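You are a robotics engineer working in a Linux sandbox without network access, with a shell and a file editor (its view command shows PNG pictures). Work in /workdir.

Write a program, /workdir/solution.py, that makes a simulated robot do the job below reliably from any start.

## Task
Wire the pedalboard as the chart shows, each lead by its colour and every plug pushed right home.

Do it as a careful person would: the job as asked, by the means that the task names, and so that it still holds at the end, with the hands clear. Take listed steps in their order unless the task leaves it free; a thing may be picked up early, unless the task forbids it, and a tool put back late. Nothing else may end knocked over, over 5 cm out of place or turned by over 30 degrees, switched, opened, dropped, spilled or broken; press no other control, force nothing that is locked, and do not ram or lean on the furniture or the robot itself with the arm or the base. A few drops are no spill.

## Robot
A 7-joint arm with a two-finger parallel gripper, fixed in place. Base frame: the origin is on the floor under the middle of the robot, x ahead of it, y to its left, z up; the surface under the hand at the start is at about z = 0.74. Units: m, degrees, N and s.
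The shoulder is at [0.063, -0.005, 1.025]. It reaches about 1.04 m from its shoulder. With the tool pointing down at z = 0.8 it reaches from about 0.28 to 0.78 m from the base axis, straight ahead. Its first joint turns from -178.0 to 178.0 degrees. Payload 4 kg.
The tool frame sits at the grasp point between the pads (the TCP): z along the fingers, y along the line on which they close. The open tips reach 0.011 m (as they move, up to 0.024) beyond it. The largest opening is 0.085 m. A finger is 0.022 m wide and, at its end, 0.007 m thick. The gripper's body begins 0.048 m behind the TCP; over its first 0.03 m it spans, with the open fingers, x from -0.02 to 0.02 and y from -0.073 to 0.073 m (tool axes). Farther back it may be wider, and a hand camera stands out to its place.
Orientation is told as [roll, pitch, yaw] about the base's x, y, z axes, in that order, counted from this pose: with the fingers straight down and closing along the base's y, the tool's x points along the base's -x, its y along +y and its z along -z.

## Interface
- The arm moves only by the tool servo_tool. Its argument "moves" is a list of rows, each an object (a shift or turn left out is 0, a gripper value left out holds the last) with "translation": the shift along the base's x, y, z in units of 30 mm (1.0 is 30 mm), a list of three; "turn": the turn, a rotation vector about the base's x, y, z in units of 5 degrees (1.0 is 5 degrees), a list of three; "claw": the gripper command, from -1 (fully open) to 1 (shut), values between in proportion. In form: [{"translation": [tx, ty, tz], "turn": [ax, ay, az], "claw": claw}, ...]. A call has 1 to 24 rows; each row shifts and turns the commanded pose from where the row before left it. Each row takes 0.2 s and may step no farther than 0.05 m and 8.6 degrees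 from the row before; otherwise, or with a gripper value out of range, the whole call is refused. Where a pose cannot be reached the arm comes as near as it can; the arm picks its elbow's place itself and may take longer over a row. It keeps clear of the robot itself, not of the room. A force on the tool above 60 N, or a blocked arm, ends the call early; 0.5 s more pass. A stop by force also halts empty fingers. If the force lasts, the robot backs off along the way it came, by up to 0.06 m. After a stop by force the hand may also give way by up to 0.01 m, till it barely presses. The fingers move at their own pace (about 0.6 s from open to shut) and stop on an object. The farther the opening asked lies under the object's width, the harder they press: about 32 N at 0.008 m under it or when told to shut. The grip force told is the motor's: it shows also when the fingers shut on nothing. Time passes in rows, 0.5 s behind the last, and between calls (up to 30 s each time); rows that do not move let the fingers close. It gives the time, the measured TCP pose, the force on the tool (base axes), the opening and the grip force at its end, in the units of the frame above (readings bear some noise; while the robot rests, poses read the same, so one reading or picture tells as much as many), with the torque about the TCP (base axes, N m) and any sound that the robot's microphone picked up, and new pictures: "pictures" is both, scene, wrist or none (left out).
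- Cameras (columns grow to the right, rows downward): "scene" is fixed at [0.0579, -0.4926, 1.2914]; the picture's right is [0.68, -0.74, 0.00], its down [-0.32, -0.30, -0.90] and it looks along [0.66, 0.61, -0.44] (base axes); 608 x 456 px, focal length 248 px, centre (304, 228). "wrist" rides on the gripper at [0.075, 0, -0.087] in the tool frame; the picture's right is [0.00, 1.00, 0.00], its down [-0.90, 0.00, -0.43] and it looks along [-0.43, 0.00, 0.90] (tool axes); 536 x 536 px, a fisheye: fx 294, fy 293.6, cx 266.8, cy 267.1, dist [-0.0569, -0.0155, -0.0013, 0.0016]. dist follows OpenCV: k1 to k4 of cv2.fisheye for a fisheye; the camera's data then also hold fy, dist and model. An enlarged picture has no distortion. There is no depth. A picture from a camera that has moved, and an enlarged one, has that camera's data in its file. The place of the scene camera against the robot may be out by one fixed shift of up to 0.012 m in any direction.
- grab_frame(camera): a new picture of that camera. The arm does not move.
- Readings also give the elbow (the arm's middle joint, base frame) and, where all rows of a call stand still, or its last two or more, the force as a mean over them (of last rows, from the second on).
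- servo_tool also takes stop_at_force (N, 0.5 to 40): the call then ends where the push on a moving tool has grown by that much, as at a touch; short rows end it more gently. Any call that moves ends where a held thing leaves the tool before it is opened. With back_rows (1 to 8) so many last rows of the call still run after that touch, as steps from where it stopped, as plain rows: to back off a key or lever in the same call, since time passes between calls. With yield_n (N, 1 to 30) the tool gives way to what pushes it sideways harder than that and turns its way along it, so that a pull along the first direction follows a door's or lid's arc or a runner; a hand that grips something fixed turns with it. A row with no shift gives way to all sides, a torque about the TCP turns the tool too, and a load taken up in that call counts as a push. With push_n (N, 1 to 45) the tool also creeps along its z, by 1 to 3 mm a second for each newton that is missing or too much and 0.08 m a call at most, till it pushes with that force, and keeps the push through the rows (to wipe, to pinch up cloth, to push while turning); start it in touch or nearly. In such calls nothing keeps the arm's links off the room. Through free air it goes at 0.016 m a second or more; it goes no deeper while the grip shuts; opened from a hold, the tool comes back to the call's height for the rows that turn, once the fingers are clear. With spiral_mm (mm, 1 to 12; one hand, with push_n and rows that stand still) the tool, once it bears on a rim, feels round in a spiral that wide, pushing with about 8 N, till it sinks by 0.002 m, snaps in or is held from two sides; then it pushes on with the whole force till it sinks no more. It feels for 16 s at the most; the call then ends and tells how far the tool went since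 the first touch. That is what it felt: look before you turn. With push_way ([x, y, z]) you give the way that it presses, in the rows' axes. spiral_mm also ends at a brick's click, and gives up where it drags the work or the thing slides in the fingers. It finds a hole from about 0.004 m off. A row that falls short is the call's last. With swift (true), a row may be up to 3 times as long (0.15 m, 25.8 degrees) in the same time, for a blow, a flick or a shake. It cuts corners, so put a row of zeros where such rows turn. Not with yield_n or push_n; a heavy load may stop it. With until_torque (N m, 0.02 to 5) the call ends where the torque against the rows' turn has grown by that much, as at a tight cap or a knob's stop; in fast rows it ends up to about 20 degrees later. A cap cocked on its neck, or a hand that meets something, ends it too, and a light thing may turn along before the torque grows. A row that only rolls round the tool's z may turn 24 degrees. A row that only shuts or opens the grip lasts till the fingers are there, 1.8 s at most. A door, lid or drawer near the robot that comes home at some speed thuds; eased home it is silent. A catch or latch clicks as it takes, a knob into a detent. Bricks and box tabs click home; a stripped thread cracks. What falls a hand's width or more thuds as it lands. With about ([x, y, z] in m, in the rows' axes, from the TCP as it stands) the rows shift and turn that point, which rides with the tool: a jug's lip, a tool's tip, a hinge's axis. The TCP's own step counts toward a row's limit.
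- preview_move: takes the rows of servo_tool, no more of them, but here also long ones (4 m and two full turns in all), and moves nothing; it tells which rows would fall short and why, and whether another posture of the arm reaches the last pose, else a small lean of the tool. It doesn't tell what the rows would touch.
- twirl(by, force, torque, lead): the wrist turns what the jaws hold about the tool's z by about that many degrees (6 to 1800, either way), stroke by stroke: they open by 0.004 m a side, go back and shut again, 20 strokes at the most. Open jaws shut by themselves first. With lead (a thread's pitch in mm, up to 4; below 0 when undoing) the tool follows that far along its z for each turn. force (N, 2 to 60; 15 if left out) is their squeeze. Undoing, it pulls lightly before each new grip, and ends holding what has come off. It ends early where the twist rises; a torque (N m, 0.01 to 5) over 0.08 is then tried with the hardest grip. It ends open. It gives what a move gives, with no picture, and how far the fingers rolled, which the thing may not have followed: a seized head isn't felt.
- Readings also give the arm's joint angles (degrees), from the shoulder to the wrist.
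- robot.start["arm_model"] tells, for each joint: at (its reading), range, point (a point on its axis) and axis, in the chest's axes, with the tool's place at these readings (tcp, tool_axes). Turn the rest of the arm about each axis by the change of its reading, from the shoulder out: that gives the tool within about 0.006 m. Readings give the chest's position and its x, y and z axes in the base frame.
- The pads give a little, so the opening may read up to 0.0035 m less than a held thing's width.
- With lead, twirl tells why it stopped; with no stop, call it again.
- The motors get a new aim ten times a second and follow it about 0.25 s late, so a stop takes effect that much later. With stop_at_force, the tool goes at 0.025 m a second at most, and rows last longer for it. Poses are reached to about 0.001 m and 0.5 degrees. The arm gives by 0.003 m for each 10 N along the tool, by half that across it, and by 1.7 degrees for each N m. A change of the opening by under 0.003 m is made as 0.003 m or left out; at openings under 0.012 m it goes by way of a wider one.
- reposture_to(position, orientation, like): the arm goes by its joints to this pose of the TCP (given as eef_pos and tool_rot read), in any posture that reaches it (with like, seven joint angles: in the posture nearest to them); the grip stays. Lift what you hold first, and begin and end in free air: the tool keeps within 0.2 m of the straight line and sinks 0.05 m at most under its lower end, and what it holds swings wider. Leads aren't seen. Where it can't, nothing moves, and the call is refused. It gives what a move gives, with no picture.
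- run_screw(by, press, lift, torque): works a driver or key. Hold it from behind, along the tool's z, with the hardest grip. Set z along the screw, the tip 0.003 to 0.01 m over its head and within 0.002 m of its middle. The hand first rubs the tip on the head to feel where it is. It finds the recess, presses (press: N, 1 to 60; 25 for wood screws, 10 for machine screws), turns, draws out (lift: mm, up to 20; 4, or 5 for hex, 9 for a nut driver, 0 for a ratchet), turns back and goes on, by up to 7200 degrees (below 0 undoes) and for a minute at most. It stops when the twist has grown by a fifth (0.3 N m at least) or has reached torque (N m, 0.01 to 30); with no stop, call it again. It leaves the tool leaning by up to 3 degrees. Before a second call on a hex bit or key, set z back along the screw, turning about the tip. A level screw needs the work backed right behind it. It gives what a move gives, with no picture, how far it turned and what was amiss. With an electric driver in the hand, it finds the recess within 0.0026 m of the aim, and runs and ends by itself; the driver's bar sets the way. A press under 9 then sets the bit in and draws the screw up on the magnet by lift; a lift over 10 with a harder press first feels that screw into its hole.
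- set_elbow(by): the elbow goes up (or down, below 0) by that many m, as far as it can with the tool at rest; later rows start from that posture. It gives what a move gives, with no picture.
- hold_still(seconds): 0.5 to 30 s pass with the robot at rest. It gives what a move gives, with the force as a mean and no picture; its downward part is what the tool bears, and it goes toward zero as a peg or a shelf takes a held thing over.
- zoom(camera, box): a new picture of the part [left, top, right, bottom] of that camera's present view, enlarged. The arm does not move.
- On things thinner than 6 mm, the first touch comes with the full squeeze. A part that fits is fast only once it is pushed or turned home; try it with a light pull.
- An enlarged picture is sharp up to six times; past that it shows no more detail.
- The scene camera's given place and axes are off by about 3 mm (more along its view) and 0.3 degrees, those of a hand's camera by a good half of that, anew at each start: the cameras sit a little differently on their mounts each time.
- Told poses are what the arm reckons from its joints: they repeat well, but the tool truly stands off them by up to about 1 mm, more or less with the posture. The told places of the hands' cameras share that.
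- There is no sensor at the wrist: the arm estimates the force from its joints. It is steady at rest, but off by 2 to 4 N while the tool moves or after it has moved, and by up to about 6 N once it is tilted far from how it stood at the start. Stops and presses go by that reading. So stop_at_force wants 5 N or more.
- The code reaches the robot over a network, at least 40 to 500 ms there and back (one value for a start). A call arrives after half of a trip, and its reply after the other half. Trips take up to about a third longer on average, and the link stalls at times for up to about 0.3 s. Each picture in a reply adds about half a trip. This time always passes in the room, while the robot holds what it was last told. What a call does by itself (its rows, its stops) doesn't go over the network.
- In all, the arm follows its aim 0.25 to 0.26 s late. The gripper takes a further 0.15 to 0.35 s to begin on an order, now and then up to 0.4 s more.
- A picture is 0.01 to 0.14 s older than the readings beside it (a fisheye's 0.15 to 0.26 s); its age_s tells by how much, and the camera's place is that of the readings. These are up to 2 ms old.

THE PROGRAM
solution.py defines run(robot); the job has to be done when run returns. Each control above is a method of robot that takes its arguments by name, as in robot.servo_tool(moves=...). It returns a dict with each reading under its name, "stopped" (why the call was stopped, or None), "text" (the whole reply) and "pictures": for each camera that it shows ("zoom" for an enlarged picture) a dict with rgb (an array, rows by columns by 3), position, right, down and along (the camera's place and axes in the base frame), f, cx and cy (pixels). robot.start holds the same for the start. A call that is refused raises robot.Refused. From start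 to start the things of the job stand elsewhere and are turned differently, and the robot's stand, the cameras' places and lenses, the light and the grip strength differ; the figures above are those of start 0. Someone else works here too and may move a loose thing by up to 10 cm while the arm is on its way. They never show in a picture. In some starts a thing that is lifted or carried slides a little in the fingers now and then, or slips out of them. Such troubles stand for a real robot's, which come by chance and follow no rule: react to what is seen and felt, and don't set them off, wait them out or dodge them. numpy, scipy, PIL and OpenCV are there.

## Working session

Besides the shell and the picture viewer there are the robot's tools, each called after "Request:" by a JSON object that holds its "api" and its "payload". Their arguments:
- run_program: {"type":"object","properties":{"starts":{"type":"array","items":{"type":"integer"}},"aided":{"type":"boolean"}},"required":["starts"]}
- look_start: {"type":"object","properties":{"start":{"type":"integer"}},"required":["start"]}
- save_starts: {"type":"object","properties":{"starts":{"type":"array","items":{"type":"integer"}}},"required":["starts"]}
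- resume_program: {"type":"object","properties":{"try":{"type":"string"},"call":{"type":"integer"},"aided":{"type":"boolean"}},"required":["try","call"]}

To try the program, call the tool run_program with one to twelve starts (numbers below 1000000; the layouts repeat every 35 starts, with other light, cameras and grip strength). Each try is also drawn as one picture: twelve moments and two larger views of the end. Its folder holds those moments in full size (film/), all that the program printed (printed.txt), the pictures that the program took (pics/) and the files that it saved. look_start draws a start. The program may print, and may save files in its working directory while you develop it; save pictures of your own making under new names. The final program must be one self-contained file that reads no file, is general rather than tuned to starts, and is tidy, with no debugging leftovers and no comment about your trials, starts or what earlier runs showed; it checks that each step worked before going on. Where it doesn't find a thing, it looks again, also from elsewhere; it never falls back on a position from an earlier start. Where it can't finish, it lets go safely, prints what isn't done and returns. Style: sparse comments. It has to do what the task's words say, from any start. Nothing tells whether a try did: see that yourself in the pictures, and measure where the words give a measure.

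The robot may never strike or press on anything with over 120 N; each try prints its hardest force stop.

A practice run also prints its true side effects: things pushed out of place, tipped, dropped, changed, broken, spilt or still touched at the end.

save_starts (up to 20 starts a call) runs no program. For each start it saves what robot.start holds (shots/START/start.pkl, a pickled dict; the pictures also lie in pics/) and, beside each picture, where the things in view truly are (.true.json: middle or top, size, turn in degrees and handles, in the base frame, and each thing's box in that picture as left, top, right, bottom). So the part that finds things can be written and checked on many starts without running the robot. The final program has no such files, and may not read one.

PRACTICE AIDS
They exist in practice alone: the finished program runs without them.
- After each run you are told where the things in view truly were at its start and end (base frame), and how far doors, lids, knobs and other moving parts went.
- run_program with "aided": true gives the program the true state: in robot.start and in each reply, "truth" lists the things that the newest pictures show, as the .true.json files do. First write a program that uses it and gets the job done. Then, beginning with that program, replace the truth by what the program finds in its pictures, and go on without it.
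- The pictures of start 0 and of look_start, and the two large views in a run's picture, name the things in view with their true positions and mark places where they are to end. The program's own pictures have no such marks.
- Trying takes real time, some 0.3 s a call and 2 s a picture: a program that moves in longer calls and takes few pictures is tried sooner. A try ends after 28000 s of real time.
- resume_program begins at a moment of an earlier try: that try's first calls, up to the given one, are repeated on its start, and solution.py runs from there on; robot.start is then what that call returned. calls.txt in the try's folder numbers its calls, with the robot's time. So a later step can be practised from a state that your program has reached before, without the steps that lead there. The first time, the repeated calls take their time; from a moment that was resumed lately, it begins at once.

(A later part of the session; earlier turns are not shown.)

Request:
{"api": "run_program", "payload": {"starts": [37,38,41,42,43,44,45,46]}}

```text
start 37: the program ran to its end; ended at 675 s after 288 calls; force stops 0; side effects: none; picture: runs/014_start37/film.png
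truly, at the start (base frame, m): red patch lead middle [0.212, 0.31, 0.744]; red jack plug middle [0.252, 0.402, 0.747], turned -42.0 degrees; red jack plug middle [0.299, 0.359, 0.747], turned -42.0 degrees; blue patch lead middle [0.054, 0.633, 0.743]; blue jack plug middle [0.102, 0.737, 0.747], turned -41.0 degrees; blue jack plug middle [0.151, 0.695, 0.747], turned -41.0 degrees; yellow power lead middle [0.212, 0.479, 0.742]; yellow power plug middle [0.312, 0.536, 0.745], turned -75.0 degrees; yellow power plug middle [0.326, 0.475, 0.745], turned -78.0 degrees; green power lead middle [0.491, 0.233, 0.743]; green power plug middle [0.487, 0.331, 0.745], turned -16.0 degrees; green power plug middle [0.548, 0.313, 0.745], turned -16.0 degrees; black power lead middle [0.148, 0.548, 0.743]; black power plug middle [0.179, 0.636, 0.745], turned -37.0 degrees; black power plug middle [0.228, 0.596, 0.745], turned -41.0 degrees; pick tin middle [0.631, 0.065, 0.749], turned -45.0 degrees
truly, at the end (base frame, m): red patch lead middle [0.219, 0.59, 0.761]; red jack plug middle [0.307, 0.605, 0.777], turned -46.0 degrees; red jack plug middle [0.265, 0.647, 0.777], turned -45.0 degrees; blue patch lead middle [0.374, 0.416, 0.767]; blue jack plug middle [0.505, 0.407, 0.777], turned -46.0 degrees; blue jack plug middle [0.364, 0.548, 0.777], turned -44.0 degrees; yellow power lead middle [0.252, 0.523, 0.758]; yellow power plug middle [0.232, 0.67, 0.777], turned -44.0 degrees; yellow power plug middle [0.401, 0.5, 0.777], turned -46.0 degrees; green power lead middle [0.334, 0.48, 0.791]; green power plug middle [0.43, 0.472, 0.777], turned 137.0 degrees; green power plug middle [0.329, 0.57, 0.777], turned 134.0 degrees; black power lead middle [0.448,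 0.353, 0.775]; black power plug middle [0.528, 0.373, 0.777], turned -46.0 degrees; black power plug middle [0.458, 0.444, 0.777], turned -45.0 degrees; wiring chart middle [0.571, 0.685, 0.873], turned -48.0 degrees
Trying again: the fingers did not close on the green lead alone
Trying again: the fingers did not close on the green lead alone
All ten plugs are home.

start 38: the program ran to its end; ended at 520 s after 197 calls; force stops 0; side effects: none; picture: runs/014_start38/film.png
truly, at the start (base frame, m): red patch lead middle [0.321, 0.285, 0.744]; red jack plug middle [0.399, 0.348, 0.747], turned -70.0 degrees; red jack plug middle [0.421, 0.288, 0.747], turned -70.0 degrees; blue patch lead middle [0.069, 0.476, 0.743]; blue jack plug middle [0.121, 0.579, 0.747], turned -43.0 degrees; blue jack plug middle [0.167, 0.535, 0.747], turned -43.0 degrees; yellow power lead middle [0.265, 0.396, 0.742]; yellow power plug middle [0.315, 0.499, 0.745], turned -42.0 degrees; yellow power plug middle [0.362, 0.457, 0.745], turned -42.0 degrees; green power lead middle [0.392, 0.173, 0.743]; green power plug middle [0.461, 0.243, 0.745], turned -63.0 degrees; black power lead middle [0.176, 0.538, 0.743]; black power plug middle [0.224, 0.617, 0.745], turned -51.0 degrees; black power plug middle [0.264, 0.567, 0.745], turned -51.0 degrees
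truly, at the end (base frame, m): red patch lead middle [0.254, 0.552, 0.762]; red jack plug middle [0.343, 0.569, 0.777], turned -46.0 degrees; red jack plug middle [0.301, 0.611, 0.777], turned -44.0 degrees; blue patch lead middle [0.408, 0.379, 0.768]; blue jack plug middle [0.541, 0.371, 0.777], turned -45.0 degrees; blue jack plug middle [0.4, 0.512, 0.777], turned -44.0 degrees; yellow power lead middle [0.288, 0.487, 0.759]; yellow power plug middle [0.267, 0.635, 0.777], turned -45.0 degrees; yellow power plug middle [0.437, 0.465, 0.777], turned -45.0 degrees; green power lead middle [0.363, 0.439, 0.762]; green power plug middle [0.465, 0.437, 0.777], turned -46.0 degrees; green power plug middle [0.366, 0.536, 0.777], turned -45.0 degrees; black power lead middle [0.482, 0.322, 0.761]; black power plug middle [0.564, 0.338, 0.778], turned -45.0 degrees; black power plug middle [0.493, 0.408, 0.777], turned -45.0 degrees; wiring chart middle [0.612, 0.642, 0.873], turned -48.0 degrees
All ten plugs are home.

start 41: the program ran to its end; ended at 454 s after 172 calls; force stops 0; side effects: none; picture: runs/014_start41/film.png
truly, at the start (base frame, m): red patch lead middle [0.447, 0.282, 0.744]; red jack plug middle [0.462, 0.382, 0.747], turned -28.0 degrees; red jack plug middle [0.519, 0.352, 0.747], turned -28.0 degrees; blue patch lead middle [0.057, 0.559, 0.743]; blue jack plug middle [0.137, 0.641, 0.747], turned -61.0 degrees; blue jack plug middle [0.168, 0.585, 0.747], turned -61.0 degrees; yellow power lead middle [0.287, 0.465, 0.742]; yellow power plug middle [0.386, 0.522, 0.745], turned -76.0 degrees; yellow power plug middle [0.401, 0.46, 0.745], turned -76.0 degrees; green power lead middle [0.522, 0.143, 0.743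]; green power plug middle [0.529, 0.24, 0.745], turned -23.0 degrees; green power plug middle [0.588, 0.215, 0.745], turned -23.0 degrees; black power lead middle [0.205, 0.553, 0.743]; black power plug middle [0.244, 0.637, 0.745], turned -45.0 degrees; black power plug middle [0.29, 0.592, 0.745], turned -45.0 degrees
truly, at the end (base frame, m): red patch lead middle [0.289, 0.585, 0.763]; red jack plug middle [0.378, 0.605, 0.777], turned -46.0 degrees; red jack plug middle [0.336, 0.647, 0.777], turned -45.0 degrees; blue patch lead middle [0.443, 0.415, 0.767]; blue jack plug middle [0.576, 0.407, 0.777], turned -45.0 degrees; blue jack plug middle [0.435, 0.548, 0.777], turned -45.0 degrees; yellow power lead middle [0.323, 0.523, 0.76]; yellow power plug middle [0.302, 0.67, 0.777], turned -45.0 degrees; yellow power plug middle [0.472, 0.5, 0.778], turned -46.0 degrees; green power lead middle [0.4, 0.473, 0.763]; green power plug middle [0.5, 0.472, 0.777], turned -45.0 degrees; green power plug middle [0.401, 0.571, 0.778], turned -45.0 degrees; black power lead middle [0.519, 0.354, 0.762]; black power plug middle [0.599, 0.373, 0.778], turned -46.0 degrees; black power plug middle [0.529, 0.444, 0.777], turned -45.0 degrees; wiring chart middle [0.601, 0.714, 0.873], turned -45.0 degrees
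All ten plugs are home.

start 42: the program ran to its end; ended at 518 s after 211 calls; force stops 0; side effects: none; picture: runs/014_start42/film.png
truly, at the start (base frame, m): red patch lead middle [0.332, 0.259, 0.744]; red jack plug middle [0.324, 0.359, 0.747], turned -15.0 degrees; red jack plug middle [0.386, 0.343, 0.747], turned -15.0 degrees; blue patch lead middle [0.032, 0.436, 0.743]; blue jack plug middle [0.049, 0.55, 0.747], turned -24.0 degrees; blue jack plug middle [0.109, 0.522, 0.747], turned -25.0 degrees; yellow power lead middle [0.216, 0.328, 0.742]; yellow power plug middle [0.229, 0.442, 0.745], turned -22.0 degrees; yellow power plug middle [0.288, 0.418, 0.745], turned -22.0 degrees; green power lead middle [0.499, 0.195, 0.743]; green power plug middle [0.505, 0.292, 0.745], turned -22.0 degrees; green power plug middle [0.564, 0.268, 0.745], turned -22.0 degrees; black power lead middle [0.129, 0.51, 0.743]; black power plug middle [0.167, 0.595, 0.745], turned -44.0 degrees; black power plug middle [0.213, 0.551, 0.745], turned -44.0 degrees; wiring chart middle [0.478, 0.718, 0.873], turned -44.0 degrees
truly, at the end (base frame, m): red patch lead middle [0.149, 0.588, 0.762]; red jack plug middle [0.237, 0.605, 0.777], turned -46.0 degrees; red jack plug middle [0.194, 0.647, 0.777], turned -45.0 degrees; blue patch lead middle [0.302, 0.415, 0.767]; blue jack plug middle [0.435, 0.407, 0.777], turned -45.0 degrees; blue jack plug middle [0.294, 0.548, 0.777], turned -44.0 degrees; yellow power lead middle [0.182, 0.522, 0.76]; yellow power plug middle [0.161, 0.67, 0.777], turned -45.0 degrees; yellow power plug middle [0.331, 0.5, 0.778], turned -45.0 degrees; green power lead middle [0.259, 0.474, 0.763];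 green power plug middle [0.359, 0.472, 0.777], turned -45.0 degrees; green power plug middle [0.26, 0.571, 0.778], turned -45.0 degrees; black power lead middle [0.377, 0.356, 0.76]; black power plug middle [0.458, 0.373, 0.777], turned -44.0 degrees; black power plug middle [0.387, 0.444, 0.777], turned -45.0 degrees; wiring chart middle [0.478, 0.718, 0.873], turned -44.0 degrees
Trying again: the fingers did not close on the red plug alone
All ten plugs are home.

start 43: the program ran to its end; ended at 484 s after 187 calls; force stops 0; side effects: none; picture: runs/014_start43/film.png
truly, at the start (base frame, m): red patch lead middle [0.346, 0.32, 0.744]; red jack plug middle [0.372, 0.418, 0.747], turned -34.0 degrees; red jack plug middle [0.425, 0.382, 0.747], turned -34.0 degrees; blue patch lead middle [0.058, 0.627, 0.743]; blue jack plug middle [0.137, 0.71, 0.747], turned -60.0 degrees; blue jack plug middle [0.17, 0.655, 0.747], turned -60.0 degrees; yellow power lead middle [0.285, 0.404, 0.742]; yellow power plug middle [0.31, 0.516, 0.745], turned -29.0 degrees; yellow power plug middle [0.366, 0.486, 0.745], turned -29.0 degrees; green power lead middle [0.591, 0.214, 0.743]; green power plug middle [0.585, 0.311, 0.745], turned -15.0 degrees; green power plug middle [0.647, 0.294, 0.745], turned -15.0 degrees; black power lead middle [0.198, 0.51, 0.743]; black power plug middle [0.222, 0.6, 0.745], turned -35.0 degrees; black power plug middle [0.275, 0.563, 0.745], turned -35.0 degrees
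truly, at the end (base frame, m): red patch lead middle [0.251, 0.62, 0.772]; red jack plug middle [0.343, 0.64, 0.777], turned -45.0 degrees; red jack plug middle [0.301, 0.682, 0.777], turned -45.0 degrees; blue patch lead middle [0.408, 0.45, 0.767]; blue jack plug middle [0.541, 0.442, 0.777], turned -45.0 degrees; blue jack plug middle [0.4, 0.583, 0.777], turned -44.0 degrees; yellow power lead middle [0.289, 0.559, 0.765]; yellow power plug middle [0.267, 0.705, 0.777], turned -44.0 degrees; yellow power plug middle [0.436, 0.536, 0.777], turned -47.0 degrees; green power lead middle [0.364, 0.507, 0.765]; green power plug middle [0.465, 0.508, 0.777], turned -46.0 degrees; green power plug middle [0.366, 0.606, 0.777], turned -45.0 degrees; black power lead middle [0.485, 0.389, 0.762]; black power plug middle [0.564, 0.408, 0.778], turned -45.0 degrees; black power plug middle [0.493, 0.479, 0.777], turned -45.0 degrees; wiring chart middle [0.619, 0.687, 0.873], turned -46.0 degrees
All ten plugs are home.

start 44: the program ran to its end; ended at 584 s after 221 calls; force stops 0; side effects: none; picture: runs/014_start44/film.png
truly, at the start (base frame, m): red patch lead middle [0.373, 0.329, 0.745]; red jack plug middle [0.45, 0.393, 0.747], turned -69.0 degrees; red jack plug middle [0.474, 0.335, 0.747], turned -68.0 degrees; blue patch lead middle [0.053, 0.607, 0.743]; blue jack plug middle [0.138, 0.684, 0.747], turned -64.0 degrees; blue jack plug middle [0.166, 0.626, 0.747], turned -64.0 degrees; yellow power lead middle [0.294, 0.337, 0.743]; yellow power plug middle [0.342, 0.443, 0.745], turned -38.0 degrees; yellow power plug middle [0.354, 0.415, 0.747], turned -8.0 degrees; green power lead middle [0.575, 0.201, 0.743];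 green power plug middle [0.64, 0.274, 0.745], turned -61.0 degrees; green power plug middle [0.672, 0.218, 0.745], turned -61.0 degrees; black power lead middle [0.186, 0.499, 0.743]; black power plug middle [0.25, 0.567, 0.745], turned -64.0 degrees; black power plug middle [0.278, 0.509, 0.745], turned -64.0 degrees
truly, at the end (base frame, m): red patch lead middle [0.255, 0.547, 0.761]; red jack plug middle [0.343, 0.569, 0.777], turned -46.0 degrees; red jack plug middle [0.301, 0.611, 0.777], turned -45.0 degrees; blue patch lead middle [0.408, 0.379, 0.767]; blue jack plug middle [0.541, 0.371, 0.777], turned -45.0 degrees; blue jack plug middle [0.4, 0.512, 0.777], turned -44.0 degrees; yellow power lead middle [0.298, 0.497, 0.767]; yellow power plug middle [0.436, 0.465, 0.777], turned -46.0 degrees; yellow power plug middle [0.267, 0.634, 0.777], turned -44.0 degrees; green power lead middle [0.363, 0.437, 0.764]; green power plug middle [0.465, 0.437, 0.777], turned -46.0 degrees; green power plug middle [0.366, 0.536, 0.778], turned -45.0 degrees; black power lead middle [0.486, 0.317, 0.762]; black power plug middle [0.564, 0.338, 0.778], turned -45.0 degrees; black power plug middle [0.494, 0.407, 0.777], turned -41.0 degrees; wiring chart middle [0.566, 0.694, 0.873], turned -42.0 degrees
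All ten plugs are home.

start 45: the program ran to its end; ended at 479 s after 192 calls; force stops 0; side effects: none; picture: runs/014_start45/film.png
truly, at the start (base frame, m): red patch lead middle [0.333, 0.381, 0.744]; red jack plug middle [0.372, 0.477, 0.747], turned -39.0 degrees; red jack plug middle [0.416, 0.431, 0.747], turned -39.0 degrees; blue patch lead middle [0.045, 0.593, 0.743]; blue jack plug middle [0.047, 0.708, 0.747], turned -17.0 degrees; blue jack plug middle [0.108, 0.688, 0.747], turned -17.0 degrees; yellow power lead middle [0.256, 0.411, 0.742]; yellow power plug middle [0.267, 0.526, 0.745], turned -22.0 degrees; yellow power plug middle [0.326, 0.502, 0.745], turned -22.0 degrees; green power lead middle [0.489, 0.284, 0.743]; green power plug middle [0.561, 0.349, 0.745], turned -66.0 degrees; green power plug middle [0.587, 0.291, 0.745], turned -66.0 degrees; black power lead middle [0.131, 0.579, 0.743]; black power plug middle [0.194, 0.647, 0.745], turned -63.0 degrees; black power plug middle [0.223, 0.59, 0.745], turned -63.0 degrees
truly, at the end (base frame, m): red patch lead middle [0.183, 0.624, 0.763]; red jack plug middle [0.272, 0.64, 0.777], turned -46.0 degrees; red jack plug middle [0.23, 0.682, 0.777], turned -45.0 degrees; blue patch lead middle [0.337, 0.45, 0.767]; blue jack plug middle [0.47, 0.442, 0.777], turned -45.0 degrees; blue jack plug middle [0.329, 0.583, 0.777], turned -44.0 degrees; yellow power lead middle [0.217, 0.557, 0.759]; yellow power plug middle [0.196, 0.705, 0.777], turned -45.0 degrees; yellow power plug middle [0.366, 0.536, 0.778], turned -46.0 degrees; green power lead middle [0.294, 0.508, 0.764]; green power plug middle [0.394, 0.507, 0.777], turned -45.0 degrees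; green power plug middle [0.295, 0.606, 0.778], turned -45.0 degrees; black power lead middle [0.415, 0.389, 0.762]; black power plug middle [0.493, 0.408, 0.778], turned -45.0 degrees; black power plug middle [0.423, 0.479, 0.777], turned -44.0 degrees; wiring chart middle [0.54, 0.709, 0.873], turned -46.0 degrees
All ten plugs are home.

start 46: the program ran to its end; ended at 505 s after 174 calls; force stops 0; side effects: none; picture: runs/014_start46/film.png
truly, at the start (base frame, m): red patch lead middle [0.366, 0.32, 0.744]; red jack plug middle [0.434, 0.394, 0.747], turned -62.0 degrees; red jack plug middle [0.465, 0.338, 0.747], turned -61.0 degrees; blue patch lead middle [0.102, 0.662, 0.743]; blue jack plug middle [0.182, 0.745, 0.747], turned -60.0 degrees; blue jack plug middle [0.214, 0.689, 0.747], turned -60.0 degrees; yellow power lead middle [0.285, 0.425, 0.742]; yellow power plug middle [0.34, 0.525, 0.745], turned -45.0 degrees; yellow power plug middle [0.385, 0.48, 0.745], turned -45.0 degrees; green power lead middle [0.518, 0.247, 0.743]; green power plug middle [0.577, 0.324, 0.745], turned -56.0 degrees; green power plug middle [0.613, 0.271, 0.745], turned -56.0 degrees; black power lead middle [0.252, 0.547, 0.743]; black power plug middle [0.26, 0.639, 0.745], turned -24.0 degrees; black power plug middle [0.318, 0.613, 0.745], turned -24.0 degrees; pick tin middle [0.701, 0.065, 0.749], turned -45.0 degrees
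truly, at the end (base frame, m): red patch lead middle [0.289, 0.588, 0.763]; red jack plug middle [0.378, 0.605, 0.777], turned -45.0 degrees; red jack plug middle [0.336, 0.647, 0.777], turned -45.0 degrees; blue patch lead middle [0.443, 0.415, 0.767]; blue jack plug middle [0.576, 0.407, 0.777], turned -45.0 degrees; blue jack plug middle [0.435, 0.548, 0.777], turned -45.0 degrees; yellow power lead middle [0.324, 0.522, 0.759]; yellow power plug middle [0.303, 0.67, 0.777], turned -44.0 degrees; yellow power plug middle [0.472, 0.5, 0.777], turned -45.0 degrees; green power lead middle [0.399, 0.473, 0.764]; green power plug middle [0.5, 0.472, 0.777], turned -45.0 degrees; green power plug middle [0.401, 0.571, 0.777], turned -45.0 degrees; black power lead middle [0.521, 0.355, 0.761]; black power plug middle [0.599, 0.373, 0.777], turned -45.0 degrees; black power plug middle [0.529, 0.444, 0.777], turned -45.0 degrees; wiring chart middle [0.638, 0.687, 0.873], turned -43.0 degrees
All ten plugs are home.
```

```bash
cd /workdir; ls; ls dev; wc -l dev/p*.py; python3 dev/lg.py 014
```

```text
dev
pics
runs
shots
solution.py
start0
base.py
board.py
build.py
cam.py
dv.py
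ends.py
guess.pkl
layouts.pkl
lg.py
lg.sh
lib0.py
p1_geometry.py
p2_board.py
p3_plugs.py
p4_arm.py
p5_steps.py
p6_job.py
p9_dev.py
sub.py
t_cal.py
t_chart.py
t_held.py
t_plug.py
t_reach.py
t_sock.py
t_track.py
t_two.py
undefined.py
x_spiral.py
  254 dev/p1_geometry.py
   91 dev/p2_board.py
  211 dev/p3_plugs.py
  162 dev/p4_arm.py
  255 dev/p5_steps.py
  248 dev/p6_job.py
   92 dev/p9_dev.py
 1313 total
== 014_start37
 26   65.9 STEP black DELAY 12V
 34 100.4 in hand black [ -52.5 -210.5 778.1] yaw -0.1 pitch -7.1 score 0.71
 36 102.3 in hand black [ -59.8 -210.2 777. ] yaw -0.2 pitch -0.2 score 0.68
 56  153.6 STEP red DRIVE OUT
 66 198.9 pressed [-12.61 0.06 -2.13]
 67 200.5 pushed [-12.47 0.04 -2.71]
103  286.0 STEP green POWER 9V
105 288.6 cover 1.95
117  325.3 STEP green CHORUS 9V
119 328.4 no grasp
122 331.3 TOW green 39 [-145.14 -153.89 765.5 ] -44.99 [28 29 30 31 32 33]
125 339.0 pinched 2.8
125 339.0 place [-101.52 -108.5 765.5 ] -84.99
126 355.5 . servo 24 15 [ -99.8 -123. 835.9] [0.0, 0.0, -39.9] F [-1.1 -0.2 -0.8] w 0.0024 j [-29, -155, -53, -107] e 1.33 ['heard: pop']
161  456.7 STEP blue DELAY IN
163 459.9 hover blue [-126.3 188.3 746.9] yaw 54.9 pitch 0.0 score 0.92 110
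181 505.4 seat POWER 9V None None
195  517.2 STEP green POWER 9V
197 520.3 hover green [-52.2 -37.5 745.5] yaw -38.1 pitch 0.0 score 0.78 95
197 520.3 no grasp
200 522.8 TOW green 39 [-153.89 45.97 765.5 ] -62.1 [18]
203 530.9 pinched 2.4
203 530.9 place [-63.5 16.69 767.7 ] -102.1
211  558.7 STEP green POWER 9V
213 561.1 hover green [-90.7 -19.9 745.4] yaw -22.5 pitch 0.0 score 0.92 166
213 561.1 cover 5.3
216 563.2 TOW green 13 [-116.67 -9.53 765.5 ] -16.53 [6]
219 570.0 pinched 7.1
221 573.5 SETBACK the fingers did not close on the green lead alone
225  577.3 STEP green POWER 9V
227 579.6 hover green [-90.1 -15.7 745.4] yaw -14.3 pitch 0.0 score 0.83 178
227 579.6 cover 5.38
230 581.6 TOW green 13 [-117.3 -9.19 765.5 ] -8.32 [6]
233 588.3 pinched 7.1
235 591.5 SETBACK the fingers did not close on the green lead alone
239  595.3 STEP green POWER 9V
241 597.5 hover green [-90. -12.8 745.5] yaw -11.7 pitch 0.0 score 0.78 180
241 597.5 cover 5.53
244 600.2 TOW green 11 [-109.59 -8.75 765.5 ] -11.73 [0 1 5 6]
247 607.4 pinched 10.8
247 607.4 place [-169.58 -5.93 765.5 ] -11.73
254  623.3 STEP green POWER 9V
256 627.0 grasp 0 18
280 667.6 seat CHORUS 9V 1.94 1.0
   gaps -2.3..1.9 end 287  674.6 
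== 014_start38
 54  165.3 STEP red DRIVE OUT
 56 169.0 hover red [-160.4 -29.3 747. ] yaw -69.3 pitch -0.0 score 1.00 78
 58 174.0 down [0.39 0.76 2.69]
 78  229.8 STEP yellow DRIVE 18V
 80 233.0 hover yellow [-69. 27.7 745.4] yaw -10.5 pitch 0.0 score 0.97 263
 83 235.5 TOW yellow 15 [-104.35 34.24 765.5 ] -10.48 []
 86 242.5 pinched 2.5
 86 242.5 place [-125.4 76.55 765.5 ] -10.48
163  454.6 STEP blue DELAY IN
167 463.2 down [ 0.63 -0.19 3.49]
   gaps -2.3..-0.3 end 196  519.8 
== 014_start41
   gaps -2.2..0.8 end 171  453.8 
== 014_start42
 54  152.4 STEP red DRIVE OUT
 56 155.6 hover red [-151.1 -60.4 747. ] yaw -63.0 pitch -0.0 score 0.86 184
 59 158.8 TOW red 27 [-169.2 -5.03 765.5 ] -86.97 []
 62 166.8 pinched 3.7
 62 166.8 place [-133.22 100.91 765.5 ] -86.97
 69  186.4 STEP red DRIVE OUT
 71 189.2 hover red [-81.7 2.7 745.9] yaw -46.6 pitch -0.0 score 1.00 72
 73 193.9 down [-0.24 0.83 7.89]
 75 196.4 SETBACK the fingers did not close on the red plug alone
 79  200.9 STEP red DRIVE OUT
 81 203.6 hover red [-81.6 3.6 745.9] yaw -46.4 pitch -0.0 score 1.00 72
 84 206.1 TOW red 21 [-105.77 28.97 765.5 ] -46.38 []
 87 212.5 pinched 6.4
 87 212.5 place [-115.53 86.78 765.5 ] -46.38
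   gaps -2.3..-0.0 end 210  518.1 
== 014_start43
 68  194.4 STEP yellow DRIVE 18V
 80 233.5 . servo 4 [-18.4 210. 840.4] [-1.4, -2.4, 45.0] F [-0.8 0.2 0.9] w 0.0196 j [-41, -136, -97, -30] e 1.1 ['out of reach, approached as far as the arm can: row 3 
138  396.3 STEP blue DELAY IN
140 399.7 hover blue [-129.3 190. 746.9] yaw 63.9 pitch 0.0 score 0.69 145
143 402.9 TOW blue 21 [-145.48 158.97 765.5 ] 57.88 []
146 409.6 pinched 6.4
146 409.6 place [-135.21 88.64 765.5 ] 17.88
153  425.8 STEP blue DELAY IN
155 428.8 hover blue [-108.4 144. 746.9] yaw 54.7 pitch 0.0 score 0.81 112
   gaps -2.5..0.1 end 186  484.2 
== 014_start44
 84  238.7 STEP yellow DRIVE 18V
 86 242.7 hover yellow [-74.4 175.8 745.5] yaw 67.4 pitch -0.0 score 0.69 154
 86 242.7 cover 7.11
 89 246.2 TOW yellow 22 [-90.06 114.24 765.5 ] 79.44 [10 11]
 92 254.5 pinched 2.0
 92 254.5 place [-108.54 54.27 765.5 ] 119.44
 99  274.6 STEP yellow DRIVE 18V
107 299.1 in hand yellow [-53.2 209.8 781.5] yaw 0.6 pitch -20.1 score 0.82
115  313.9 STEP green POWER 9V
117 316.6 no grasp
120 319.0 TOW green 14 [ -36.52 -301.41 765.5 ] -12.67 []
123 326.4 pinched 6.5
123 326.4 place [-121.22 -312.98 765.5 ] -12.67
172  491.7 STEP blue DELAY IN
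174 495.1 hover blue [-126. 185.8 746.9] yaw 59.6 pitch 0.0 score 1.00 117
177 498.2 TOW blue 22 [-146.5 152.59 765.5 ] 59.57 []
180 505.6 pinched 4.1
180 505.6 place [-160.77 14.65 765.5 ] 59.57
   gaps -2.1..0.4 end 220  584.1 
== 014_start45
 26   60.8 STEP black DELAY 12V
 34 93.4 in hand black [ -55.1 -209.8 778. ] yaw 0.0 pitch -3.9 score 0.68
 54  142.4 STEP red DRIVE OUT
 64 183.6 pressed [-8.61 -0.11 -4.04]
 65 185.1 pushed [-8.79 0.06 -4.61]
101  267.4 STEP green POWER 9V
103 269.9 hover green [ -7.1 -298.2 745.4] yaw -21.5 pitch 0.0 score 0.92 131
106 271.9 TOW green 14 [ -37.15 -287.34 765.5 ] -18.46 []
109 279.1 pinched 6.4
109 279.1 place [-120.35 -289.87 765.5 ] -18.46
   gaps -2.5..0.1 end 191  478.9 
== 014_start46
 26   71.7 STEP black DELAY 12V
 34 108.1 in hand black [ -56. -209.9 779. ] yaw 0.4 pitch -6.4 score 0.74
 36 110.1 in hand black [ -60.3 -210.5 776.1] yaw -0.1 pitch -0.2 score 0.65
140  439.2 STEP blue DELAY IN
142 442.6 hover blue [-123.6 190.6 746.9] yaw 50.1 pitch 0.0 score 1.00 95
144 447.8 down [ 0.53 -0.46 2.99]
   gaps -1.9..0.5 end 173  504.5 
```

```bash
cd /workdir/dev; cat p1_geometry.py p2_board.py
```

```text
"""Wire the pedalboard: find each plug, pinch it from above and push it home.

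Once the board is found, everything is in its frame: the origin lies on the floor under the middle
of the socket faces, x points into the sockets, y to the left, z up.
"""
import re
from dataclasses import astuple, dataclass, replace
from functools import partial

import cv2
import numpy as np
from scipy.optimize import least_squares
from scipy.spatial.transform import Rotation

TABLE = 0.74
SOCKET_Z = TABLE + 0.037
PEDALS = {"DRIVE": 0.21, "CHORUS": 0.07, "POWER": -0.07, "DELAY": -0.21}
LABELS = {"DRIVE": ("IN", "18V", "OUT"), "CHORUS": ("IN", "9V", "OUT"),
          "POWER": ("18V", "9V", "12V"), "DELAY": ("IN", "12V", "OUT")}
SOCKETS = {f"{pedal} {label}": y + 0.04 * (1 - k)
           for pedal, y in PEDALS.items() for k, label in enumerate(LABELS[pedal])}
CHART = {"red": ("DRIVE OUT", "CHORUS IN"), "blue": ("CHORUS OUT", "DELAY IN"),
         "yellow": ("POWER 18V", "DRIVE 18V"), "green": ("POWER 9V", "CHORUS 9V"),
         "black": ("POWER 12V", "DELAY 12V")}

X, Y, Z = np.eye(3)
TIPS = 0.024
PAD_HALF = 0.011
PAD_THICK = 0.0075
PLAY = 0.009


@dataclass(frozen=True)
class Kind:
    radius: float
    half: float
    pin: float
    pin_radius: float
    boot: tuple


JACK = Kind(0.007, 0.017, 0.030, 0.0032, (0.0041, 0.0031))
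BARREL = Kind(0.0055, 0.014, 0.010, 0.00275, (0.0039, 0.0028))
KINDS = {"red": JACK, "blue": JACK, "yellow": BARREL, "green": BARREL, "black": BARREL}
BOOT = 0.010
LENGTHS = {"red": 0.28, "blue": 0.35, "yellow": 0.39, "green": 0.315, "black": 0.295}


def unit(v):
    return v / (np.linalg.norm(v, axis=-1, keepdims=True) + 1e-12)


def turned(axis, degrees):
    return Rotation.from_rotvec(np.asarray(axis, float) * degrees, degrees=True).as_matrix()


def heading(yaw, pitch=0.0):
    yaw, pitch = np.radians(yaw), np.radians(pitch)
    return np.array([np.cos(yaw) * np.cos(pitch), np.sin(yaw) * np.cos(pitch), np.sin(pitch)])


def bearing(v):
    return np.degrees(np.arctan2(v[1], v[0]))


def wrapped(degrees):
    return (degrees + 180) % 360 - 180


@dataclass
class Pose:
    """The tool: with no roll or pitch its fingers point down and its camera looks on along yaw."""
    position: np.ndarray
    yaw: float
    roll: float = 0.0
    pitch: float = 0.0

    @property
    def axes(self):
        angles = self.yaw, self.roll, -self.pitch
        return Rotation.from_euler("ZXY", angles, degrees=True).as_matrix() * (-1, 1, -1)

    def shifted(self, by):
        return replace(self, position=self.position + by)

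    def towards(self, other, share):
        return Pose(*(a + share * (b - a) for a, b in zip(astuple(self), astuple(other))))

    def place(self, point):
        return self.position + self.axes @ point

    def local(self, points):
        return (points - self.position) @ self.axes

    def putting(self, point, at):
        """This orientation, placed so that a point of the tool's frame lies at a given place."""
        return replace(self, position=at - self.axes @ point)


@dataclass
class Plug:
    colour: str
    centre: np.ndarray
    yaw: float
    pitch: float = 0.0
    score: float = 0.0

    @property
    def kind(self):
        return KINDS[self.colour]

    @property
    def axis(self):
        return heading(self.yaw, self.pitch)

    def at(self, along):
        return self.centre + along * self.axis

    @property
    def tip(self):
        return self.at(self.kind.half + self.kind.pin)

    def local(self, points):
        """Distances of points along the plug and to its left, seen from above."""
        d = points[..., :2] - self.centre[:2]
        return d @ heading(self.yaw)[:2], d @ heading(self.yaw + 90)[:2]


class View:
    """A picture with its camera, pinhole or fisheye."""

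    def __init__(self, picture):
        self.rgb = np.ascontiguousarray(picture["rgb"])
        self.position = np.array(picture["position"], float)
        u, _, vt = np.linalg.svd(np.array([picture[k] for k in ("right", "down", "along")], float))
        self.axes = u @ vt
        self.focal = np.array([picture["f"], picture.get("fy", picture["f"])])
        self.middle = np.array([picture["cx"], picture["cy"]])
        self.dist = picture["dist"] if picture.get("model") == "fisheye" else None

    def move_to_frame(self, origin, axes):
        self.position = (self.position - origin) @ axes
        self.axes = self.axes @ axes
        return self

    def stretch(self, angle):
        return np.polyval([*self.dist[::-1], 1], np.minimum(angle, 1.3) ** 2)

    def project(self, points):
        q = (np.asarray(points, float) - self.position) @ self.axes.T
        if self.dist is None:
            scale = 1 / np.maximum(q[..., 2], 1e-4)
        else:
            off = np.hypot(q[..., 0], q[..., 1]) + 1e-12
            angle = np.arctan2(off, q[..., 2])
            scale = angle * self.stretch(angle) / off
        return q[..., :2] * scale[..., None] * self.focal + self.middle

    def rays(self, pixels):
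        q = (np.asarray(pixels, float) - self.middle) / self.focal
        if self.dist is not None:
            angle = off = np.linalg.norm(q, axis=-1, keepdims=True) + 1e-12
            for _ in range(8):
                angle = off / self.stretch(angle)
            q = q * np.tan(np.minimum(angle, 1.5)) / off
        return unit(np.concatenate([q, np.ones_like(q[..., :1])], -1)) @ self.axes

    def on_level(self, pixels, z):
        rays = self.rays(pixels)
        return self.position + rays * (z - self.position[2]) / np.minimum(rays[..., 2:], -1e-3)

    def sample(self, points, image=None):
        return pick_pixels(self.rgb if image is None else image, self.project(points))


def pick_pixels(image, pixels):
    pixels = np.clip(pixels, -1e4, 1e4).astype(np.float32)
    return cv2.remap(image, pixels[..., 0], pixels[..., 1], cv2.INTER_LINEAR)


def lattice(xs, ys, zs):
    return np.stack(np.meshgrid(xs, ys, zs, indexing="ij"), -1).reshape(-1, 3)


def level_grid(xs, ys, z):
    return lattice(xs, ys, z).reshape(len(xs), len(ys), 3)


def box(middle, *halves):
    return middle + lattice(*[(-half, half) for half in halves])


def span(half, step):
    return np.arange(-half, half + step / 2, step)


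def ramp(value, low, high):
    return np.clip((value - low) / (high - low), 0, 1).astype(np.float32)


def hue_share(rgb, hue, spread, vivid=0.2):
    """How surely each pixel has this hue, 0 to 1."""
    h, s, v = cv2.split(cv2.cvtColor(rgb.astype(np.float32), cv2.COLOR_RGB2HSV))
    return ramp(np.abs(wrapped(h - hue)), 2 * spread, spread) * ramp(s * v / (v + 8), vivid, vivid + 0.15)


def contrast(view, image, points, normals, shifts):
    """How well an outline lies on falling edges of the image, for each of the shifts."""
    inner, outer = (view.sample(points + shifts[:, None] + gap * normals, image) for gap in (-5e-4, 5e-4))
    return np.sqrt(np.maximum(inner - outer, 0)).sum(1)


def fit_outline(outlines, guess, slack, reaches):
    """Fit a model's outlines to the edges in pictures.

    outlines is a list of (view, image, outline); the image is high inside the model, and
    outline(params) gives points with outward normals. slack is each parameter's prior spread.
    Returns the parameters and the share of points that lie on an edge.
    """
    guess, slack = np.array(guess, float), np.array(slack, float)
    step = np.zeros(len(guess))
    for reach in reaches:
        found = [find_edges(view, image, *outline(guess + step * slack), reach)
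                 for view, image, outline in outlines]

        def misses(trial):
            return [np.sum((view.project(outline(guess + trial * slack)[0]) - edge) * normal, 1)
                    for (view, _, outline), (edge, normal, _) in zip(outlines, found)]

        weight = np.concatenate([w for _, _, w in found])
        noise = max(reach / 8, 1e-4)
        step = least_squares(lambda s: np.r_[np.concatenate(misses(s)) * weight / noise * 0.5, 0.5 * s],
                             step, loss="cauchy", f_scale=0.7, max_nfev=12).x
    on_edge = (np.abs(np.concatenate(misses(step))) < 4e-4) & (weight > 0.3)
    return guess + step * slack, on_edge.mean()


def find_edges(view, image, points, normals, reach):
    """The steepest fall of the image along each normal: its pixel, metres per pixel, and strength."""
    start = view.project(points)
    way = (view.project(points + 1e-4 * normals) - start) / 1e-4
    count = max(5, int(2 * reach * np.median(np.linalg.norm(way, axis=1))) + 3)
    offsets = np.linspace(-reach, reach, 2 * count + 1)
    pixels = start[:, None] + offsets[None, :, None] * way[:, None]
    profile = pick_pixels(image, pixels)
    fall = profile[:, :-4] - profile[:, 4:]
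    best = (fall * (1 - 0.3 * (offsets[2:-2] / reach) ** 2))[:, 1:-1].argmax(1) + 1
    rows = np.arange(len(best))
    before, peak, after = (fall[rows, best + k] for k in (-1, 0, 1))
    fraction = np.clip((after - before) / (2 * np.maximum(2 * peak - before - after, 1e-6)), -1, 1)
    shift = offsets[best + 2] + fraction * (offsets[1] - offsets[0])
    inside = ((pixels > 1) & (pixels < np.array(image.shape[::-1]) - 2)).all((1, 2))
    strength = ramp(peak, 0.5, max(0.5 * np.percentile(peak, 70), 3.0)) * inside
    return start + shift[:, None] * way, way / np.sum(way ** 2, 1, keepdims=True), strength


def guess_board(views):
    """The rough origin and yaw of the row of orange, purple, grey and teal boxes."""
    cell = 0.008
    grid = level_grid(span(1.05, cell), span(1.05, cell), TABLE + 0.055)
    spots = np.zeros((3, *grid.shape[:2]), np.float32)
    for view in views:
        top = view.sample(grid)
        for spot, (hue, spread) in zip(spots, ((22, 12), (272, 16), (178, 16))):
            share = hue_share(top, hue, spread)
            spot += np.clip(cv2.GaussianBlur(share, (0, 0), 3.5) - 1.3 * cv2.blur(share, (35, 35)), 0, 1)
    spots = np.sqrt(spots + 0.01)
    candidates = []
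    for yaw in range(-180, 180, 2):
        score = (grid @ heading(yaw) > 0.3).astype(np.float32)
        for spot, pedal in zip(spots, ("DRIVE", "CHORUS", "DELAY")):
            dx, dy, _ = -PEDALS[pedal] * heading(yaw + 90) / cell
            score *= cv2.warpAffine(spot, np.float32([[1, 0, dy], [0, 1, dx]]), spot.shape)
        best = np.unravel_index(score.argmax(), score.shape)
        candidates.append((score[best], grid[best] * (1, 1, 0) - 0.035 * heading(yaw), yaw))
    return max(candidates, key=lambda c: c[0])[1:]


def find_holes(view):
    """Middles of the dark discs that have a socket's size and shape, on the sockets' level."""
    bright = cv2.GaussianBlur(view.rgb.max(2).astype(np.float32), (0, 0), 0.8)
    size = int(view.focal[0] * 0.011 / np.linalg.norm(view.position - (0, view.position[1], SOCKET_Z))) | 1
    around = cv2.morphologyEx(bright, cv2.MORPH_CLOSE, np.ones((size, size), np.uint8))
    holes = []
    for darkness in (0.55, 0.7, 0.4):
        dark = (bright < darkness * around).astype(np.uint8)
        for contour in cv2.findContours(dark, cv2.RETR_LIST, cv2.CHAIN_APPROX_NONE)[0]:
            if not 14 < len(contour) < 5 * size:
                continue
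            rim = contour[:, 0].astype(float)
            middle = view.on_level(cv2.fitEllipse(contour)[0], SOCKET_Z)
            if abs(middle[0]) > 0.06 or middle[0] - view.position[0] < 0.04:
                continue
            rays = view.rays(rim)
            on_face = view.position + rays * (middle[0] - view.position[0]) / rays[:, :1]
            radii = np.linalg.norm(on_face - middle, axis=1)
            fresh = all(np.linalg.norm(middle - other) > 0.003 for other in holes)
            if 0.0023 < radii.mean() < 0.0043 and radii.std() < 0.14 * radii.mean() and fresh:
                holes.append(middle)
    return holes


def match_sockets(holes):
    """The board's shift and yaw that put the most sockets on holes, and how many those are."""
    ys = np.array(list(SOCKETS.values()))
    holes = np.reshape(holes, (-1, 3))[:, :2]
    best = (0, np.zeros(3), 0.0)
    for yaw in np.arange(-12, 12.1, 0.5):
        row = ys[:, None] * heading(yaw + 90)[:2]
        for shift in (holes[:, None] - row).reshape(-1, 2):
            gaps = np.linalg.norm(holes[:, None] - row - shift, axis=2)
            hit = gaps.min(0) < 0.003
            if hit.sum() > max(best[0], 2) and np.linalg.norm(shift) < 0.1:
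                seen = holes[gaps.argmin(0)[hit]]
                along = unit(np.polyfit(ys[hit], seen, 1)[0])
                origin = (seen - ys[hit, None] * along).mean(0)
                best = (hit.sum(), np.r_[origin, 0], bearing(along) - 90)
    return best


def pad_outline(side, opening, eye):
    """The outline of an open finger's pad in the tool frame, as the hand camera sees it."""
    inner = opening / 2
    edges = (((0.0100, inner + 0.001, 0.0100), (0.0100, inner + 0.006, 0.0100), X),
             ((0.0050, inner, 0.0108), (-0.0040, inner, 0.0108), Z),
             ((-0.0095, inner, 0.002), (-0.0095, inner, -0.012), -X),
             ((0.0110, inner + 0.0070, 0.006), (0.0110, inner + 0.0070, 0.002), Y))
    points, normals = [], []
    for start, end, outward in np.array(edges) * (1, side, 1):
        line = np.linspace(start, end, 8)
        normal = unit(np.cross(end - start, line - eye))
        points.append(line)
        normals.append(normal * np.sign(normal @ outward)[:, None])
    return np.concatenate(points), np.concatenate(normals)


def camera_error(views, opening):
    """How far the hand camera truly sits from its told place, from views of both pads in the tool frame."""
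    images = [-cv2.GaussianBlur(view.rgb.astype(np.float32).mean(2), (0, 0), 1.0) for view in views]
    shapes = [pad_outline(side, opening, view.position) for side, view in zip((-1, 1), views)]
    shifts = lattice(*[span(0.006, 0.00075)] * 3)
    rough = shifts[sum(contrast(*seen, *shape, -shifts) for seen, shape in zip(zip(views, images), shapes)).argmax()]
    outlines = [(view, image, lambda shift, p=p, n=n: (p - shift, n))
                for view, image, (p, n) in zip(views, images, shapes)]
    return fit_outline(outlines, rough, [0.004] * 3, (0.001, 0.0006))
```

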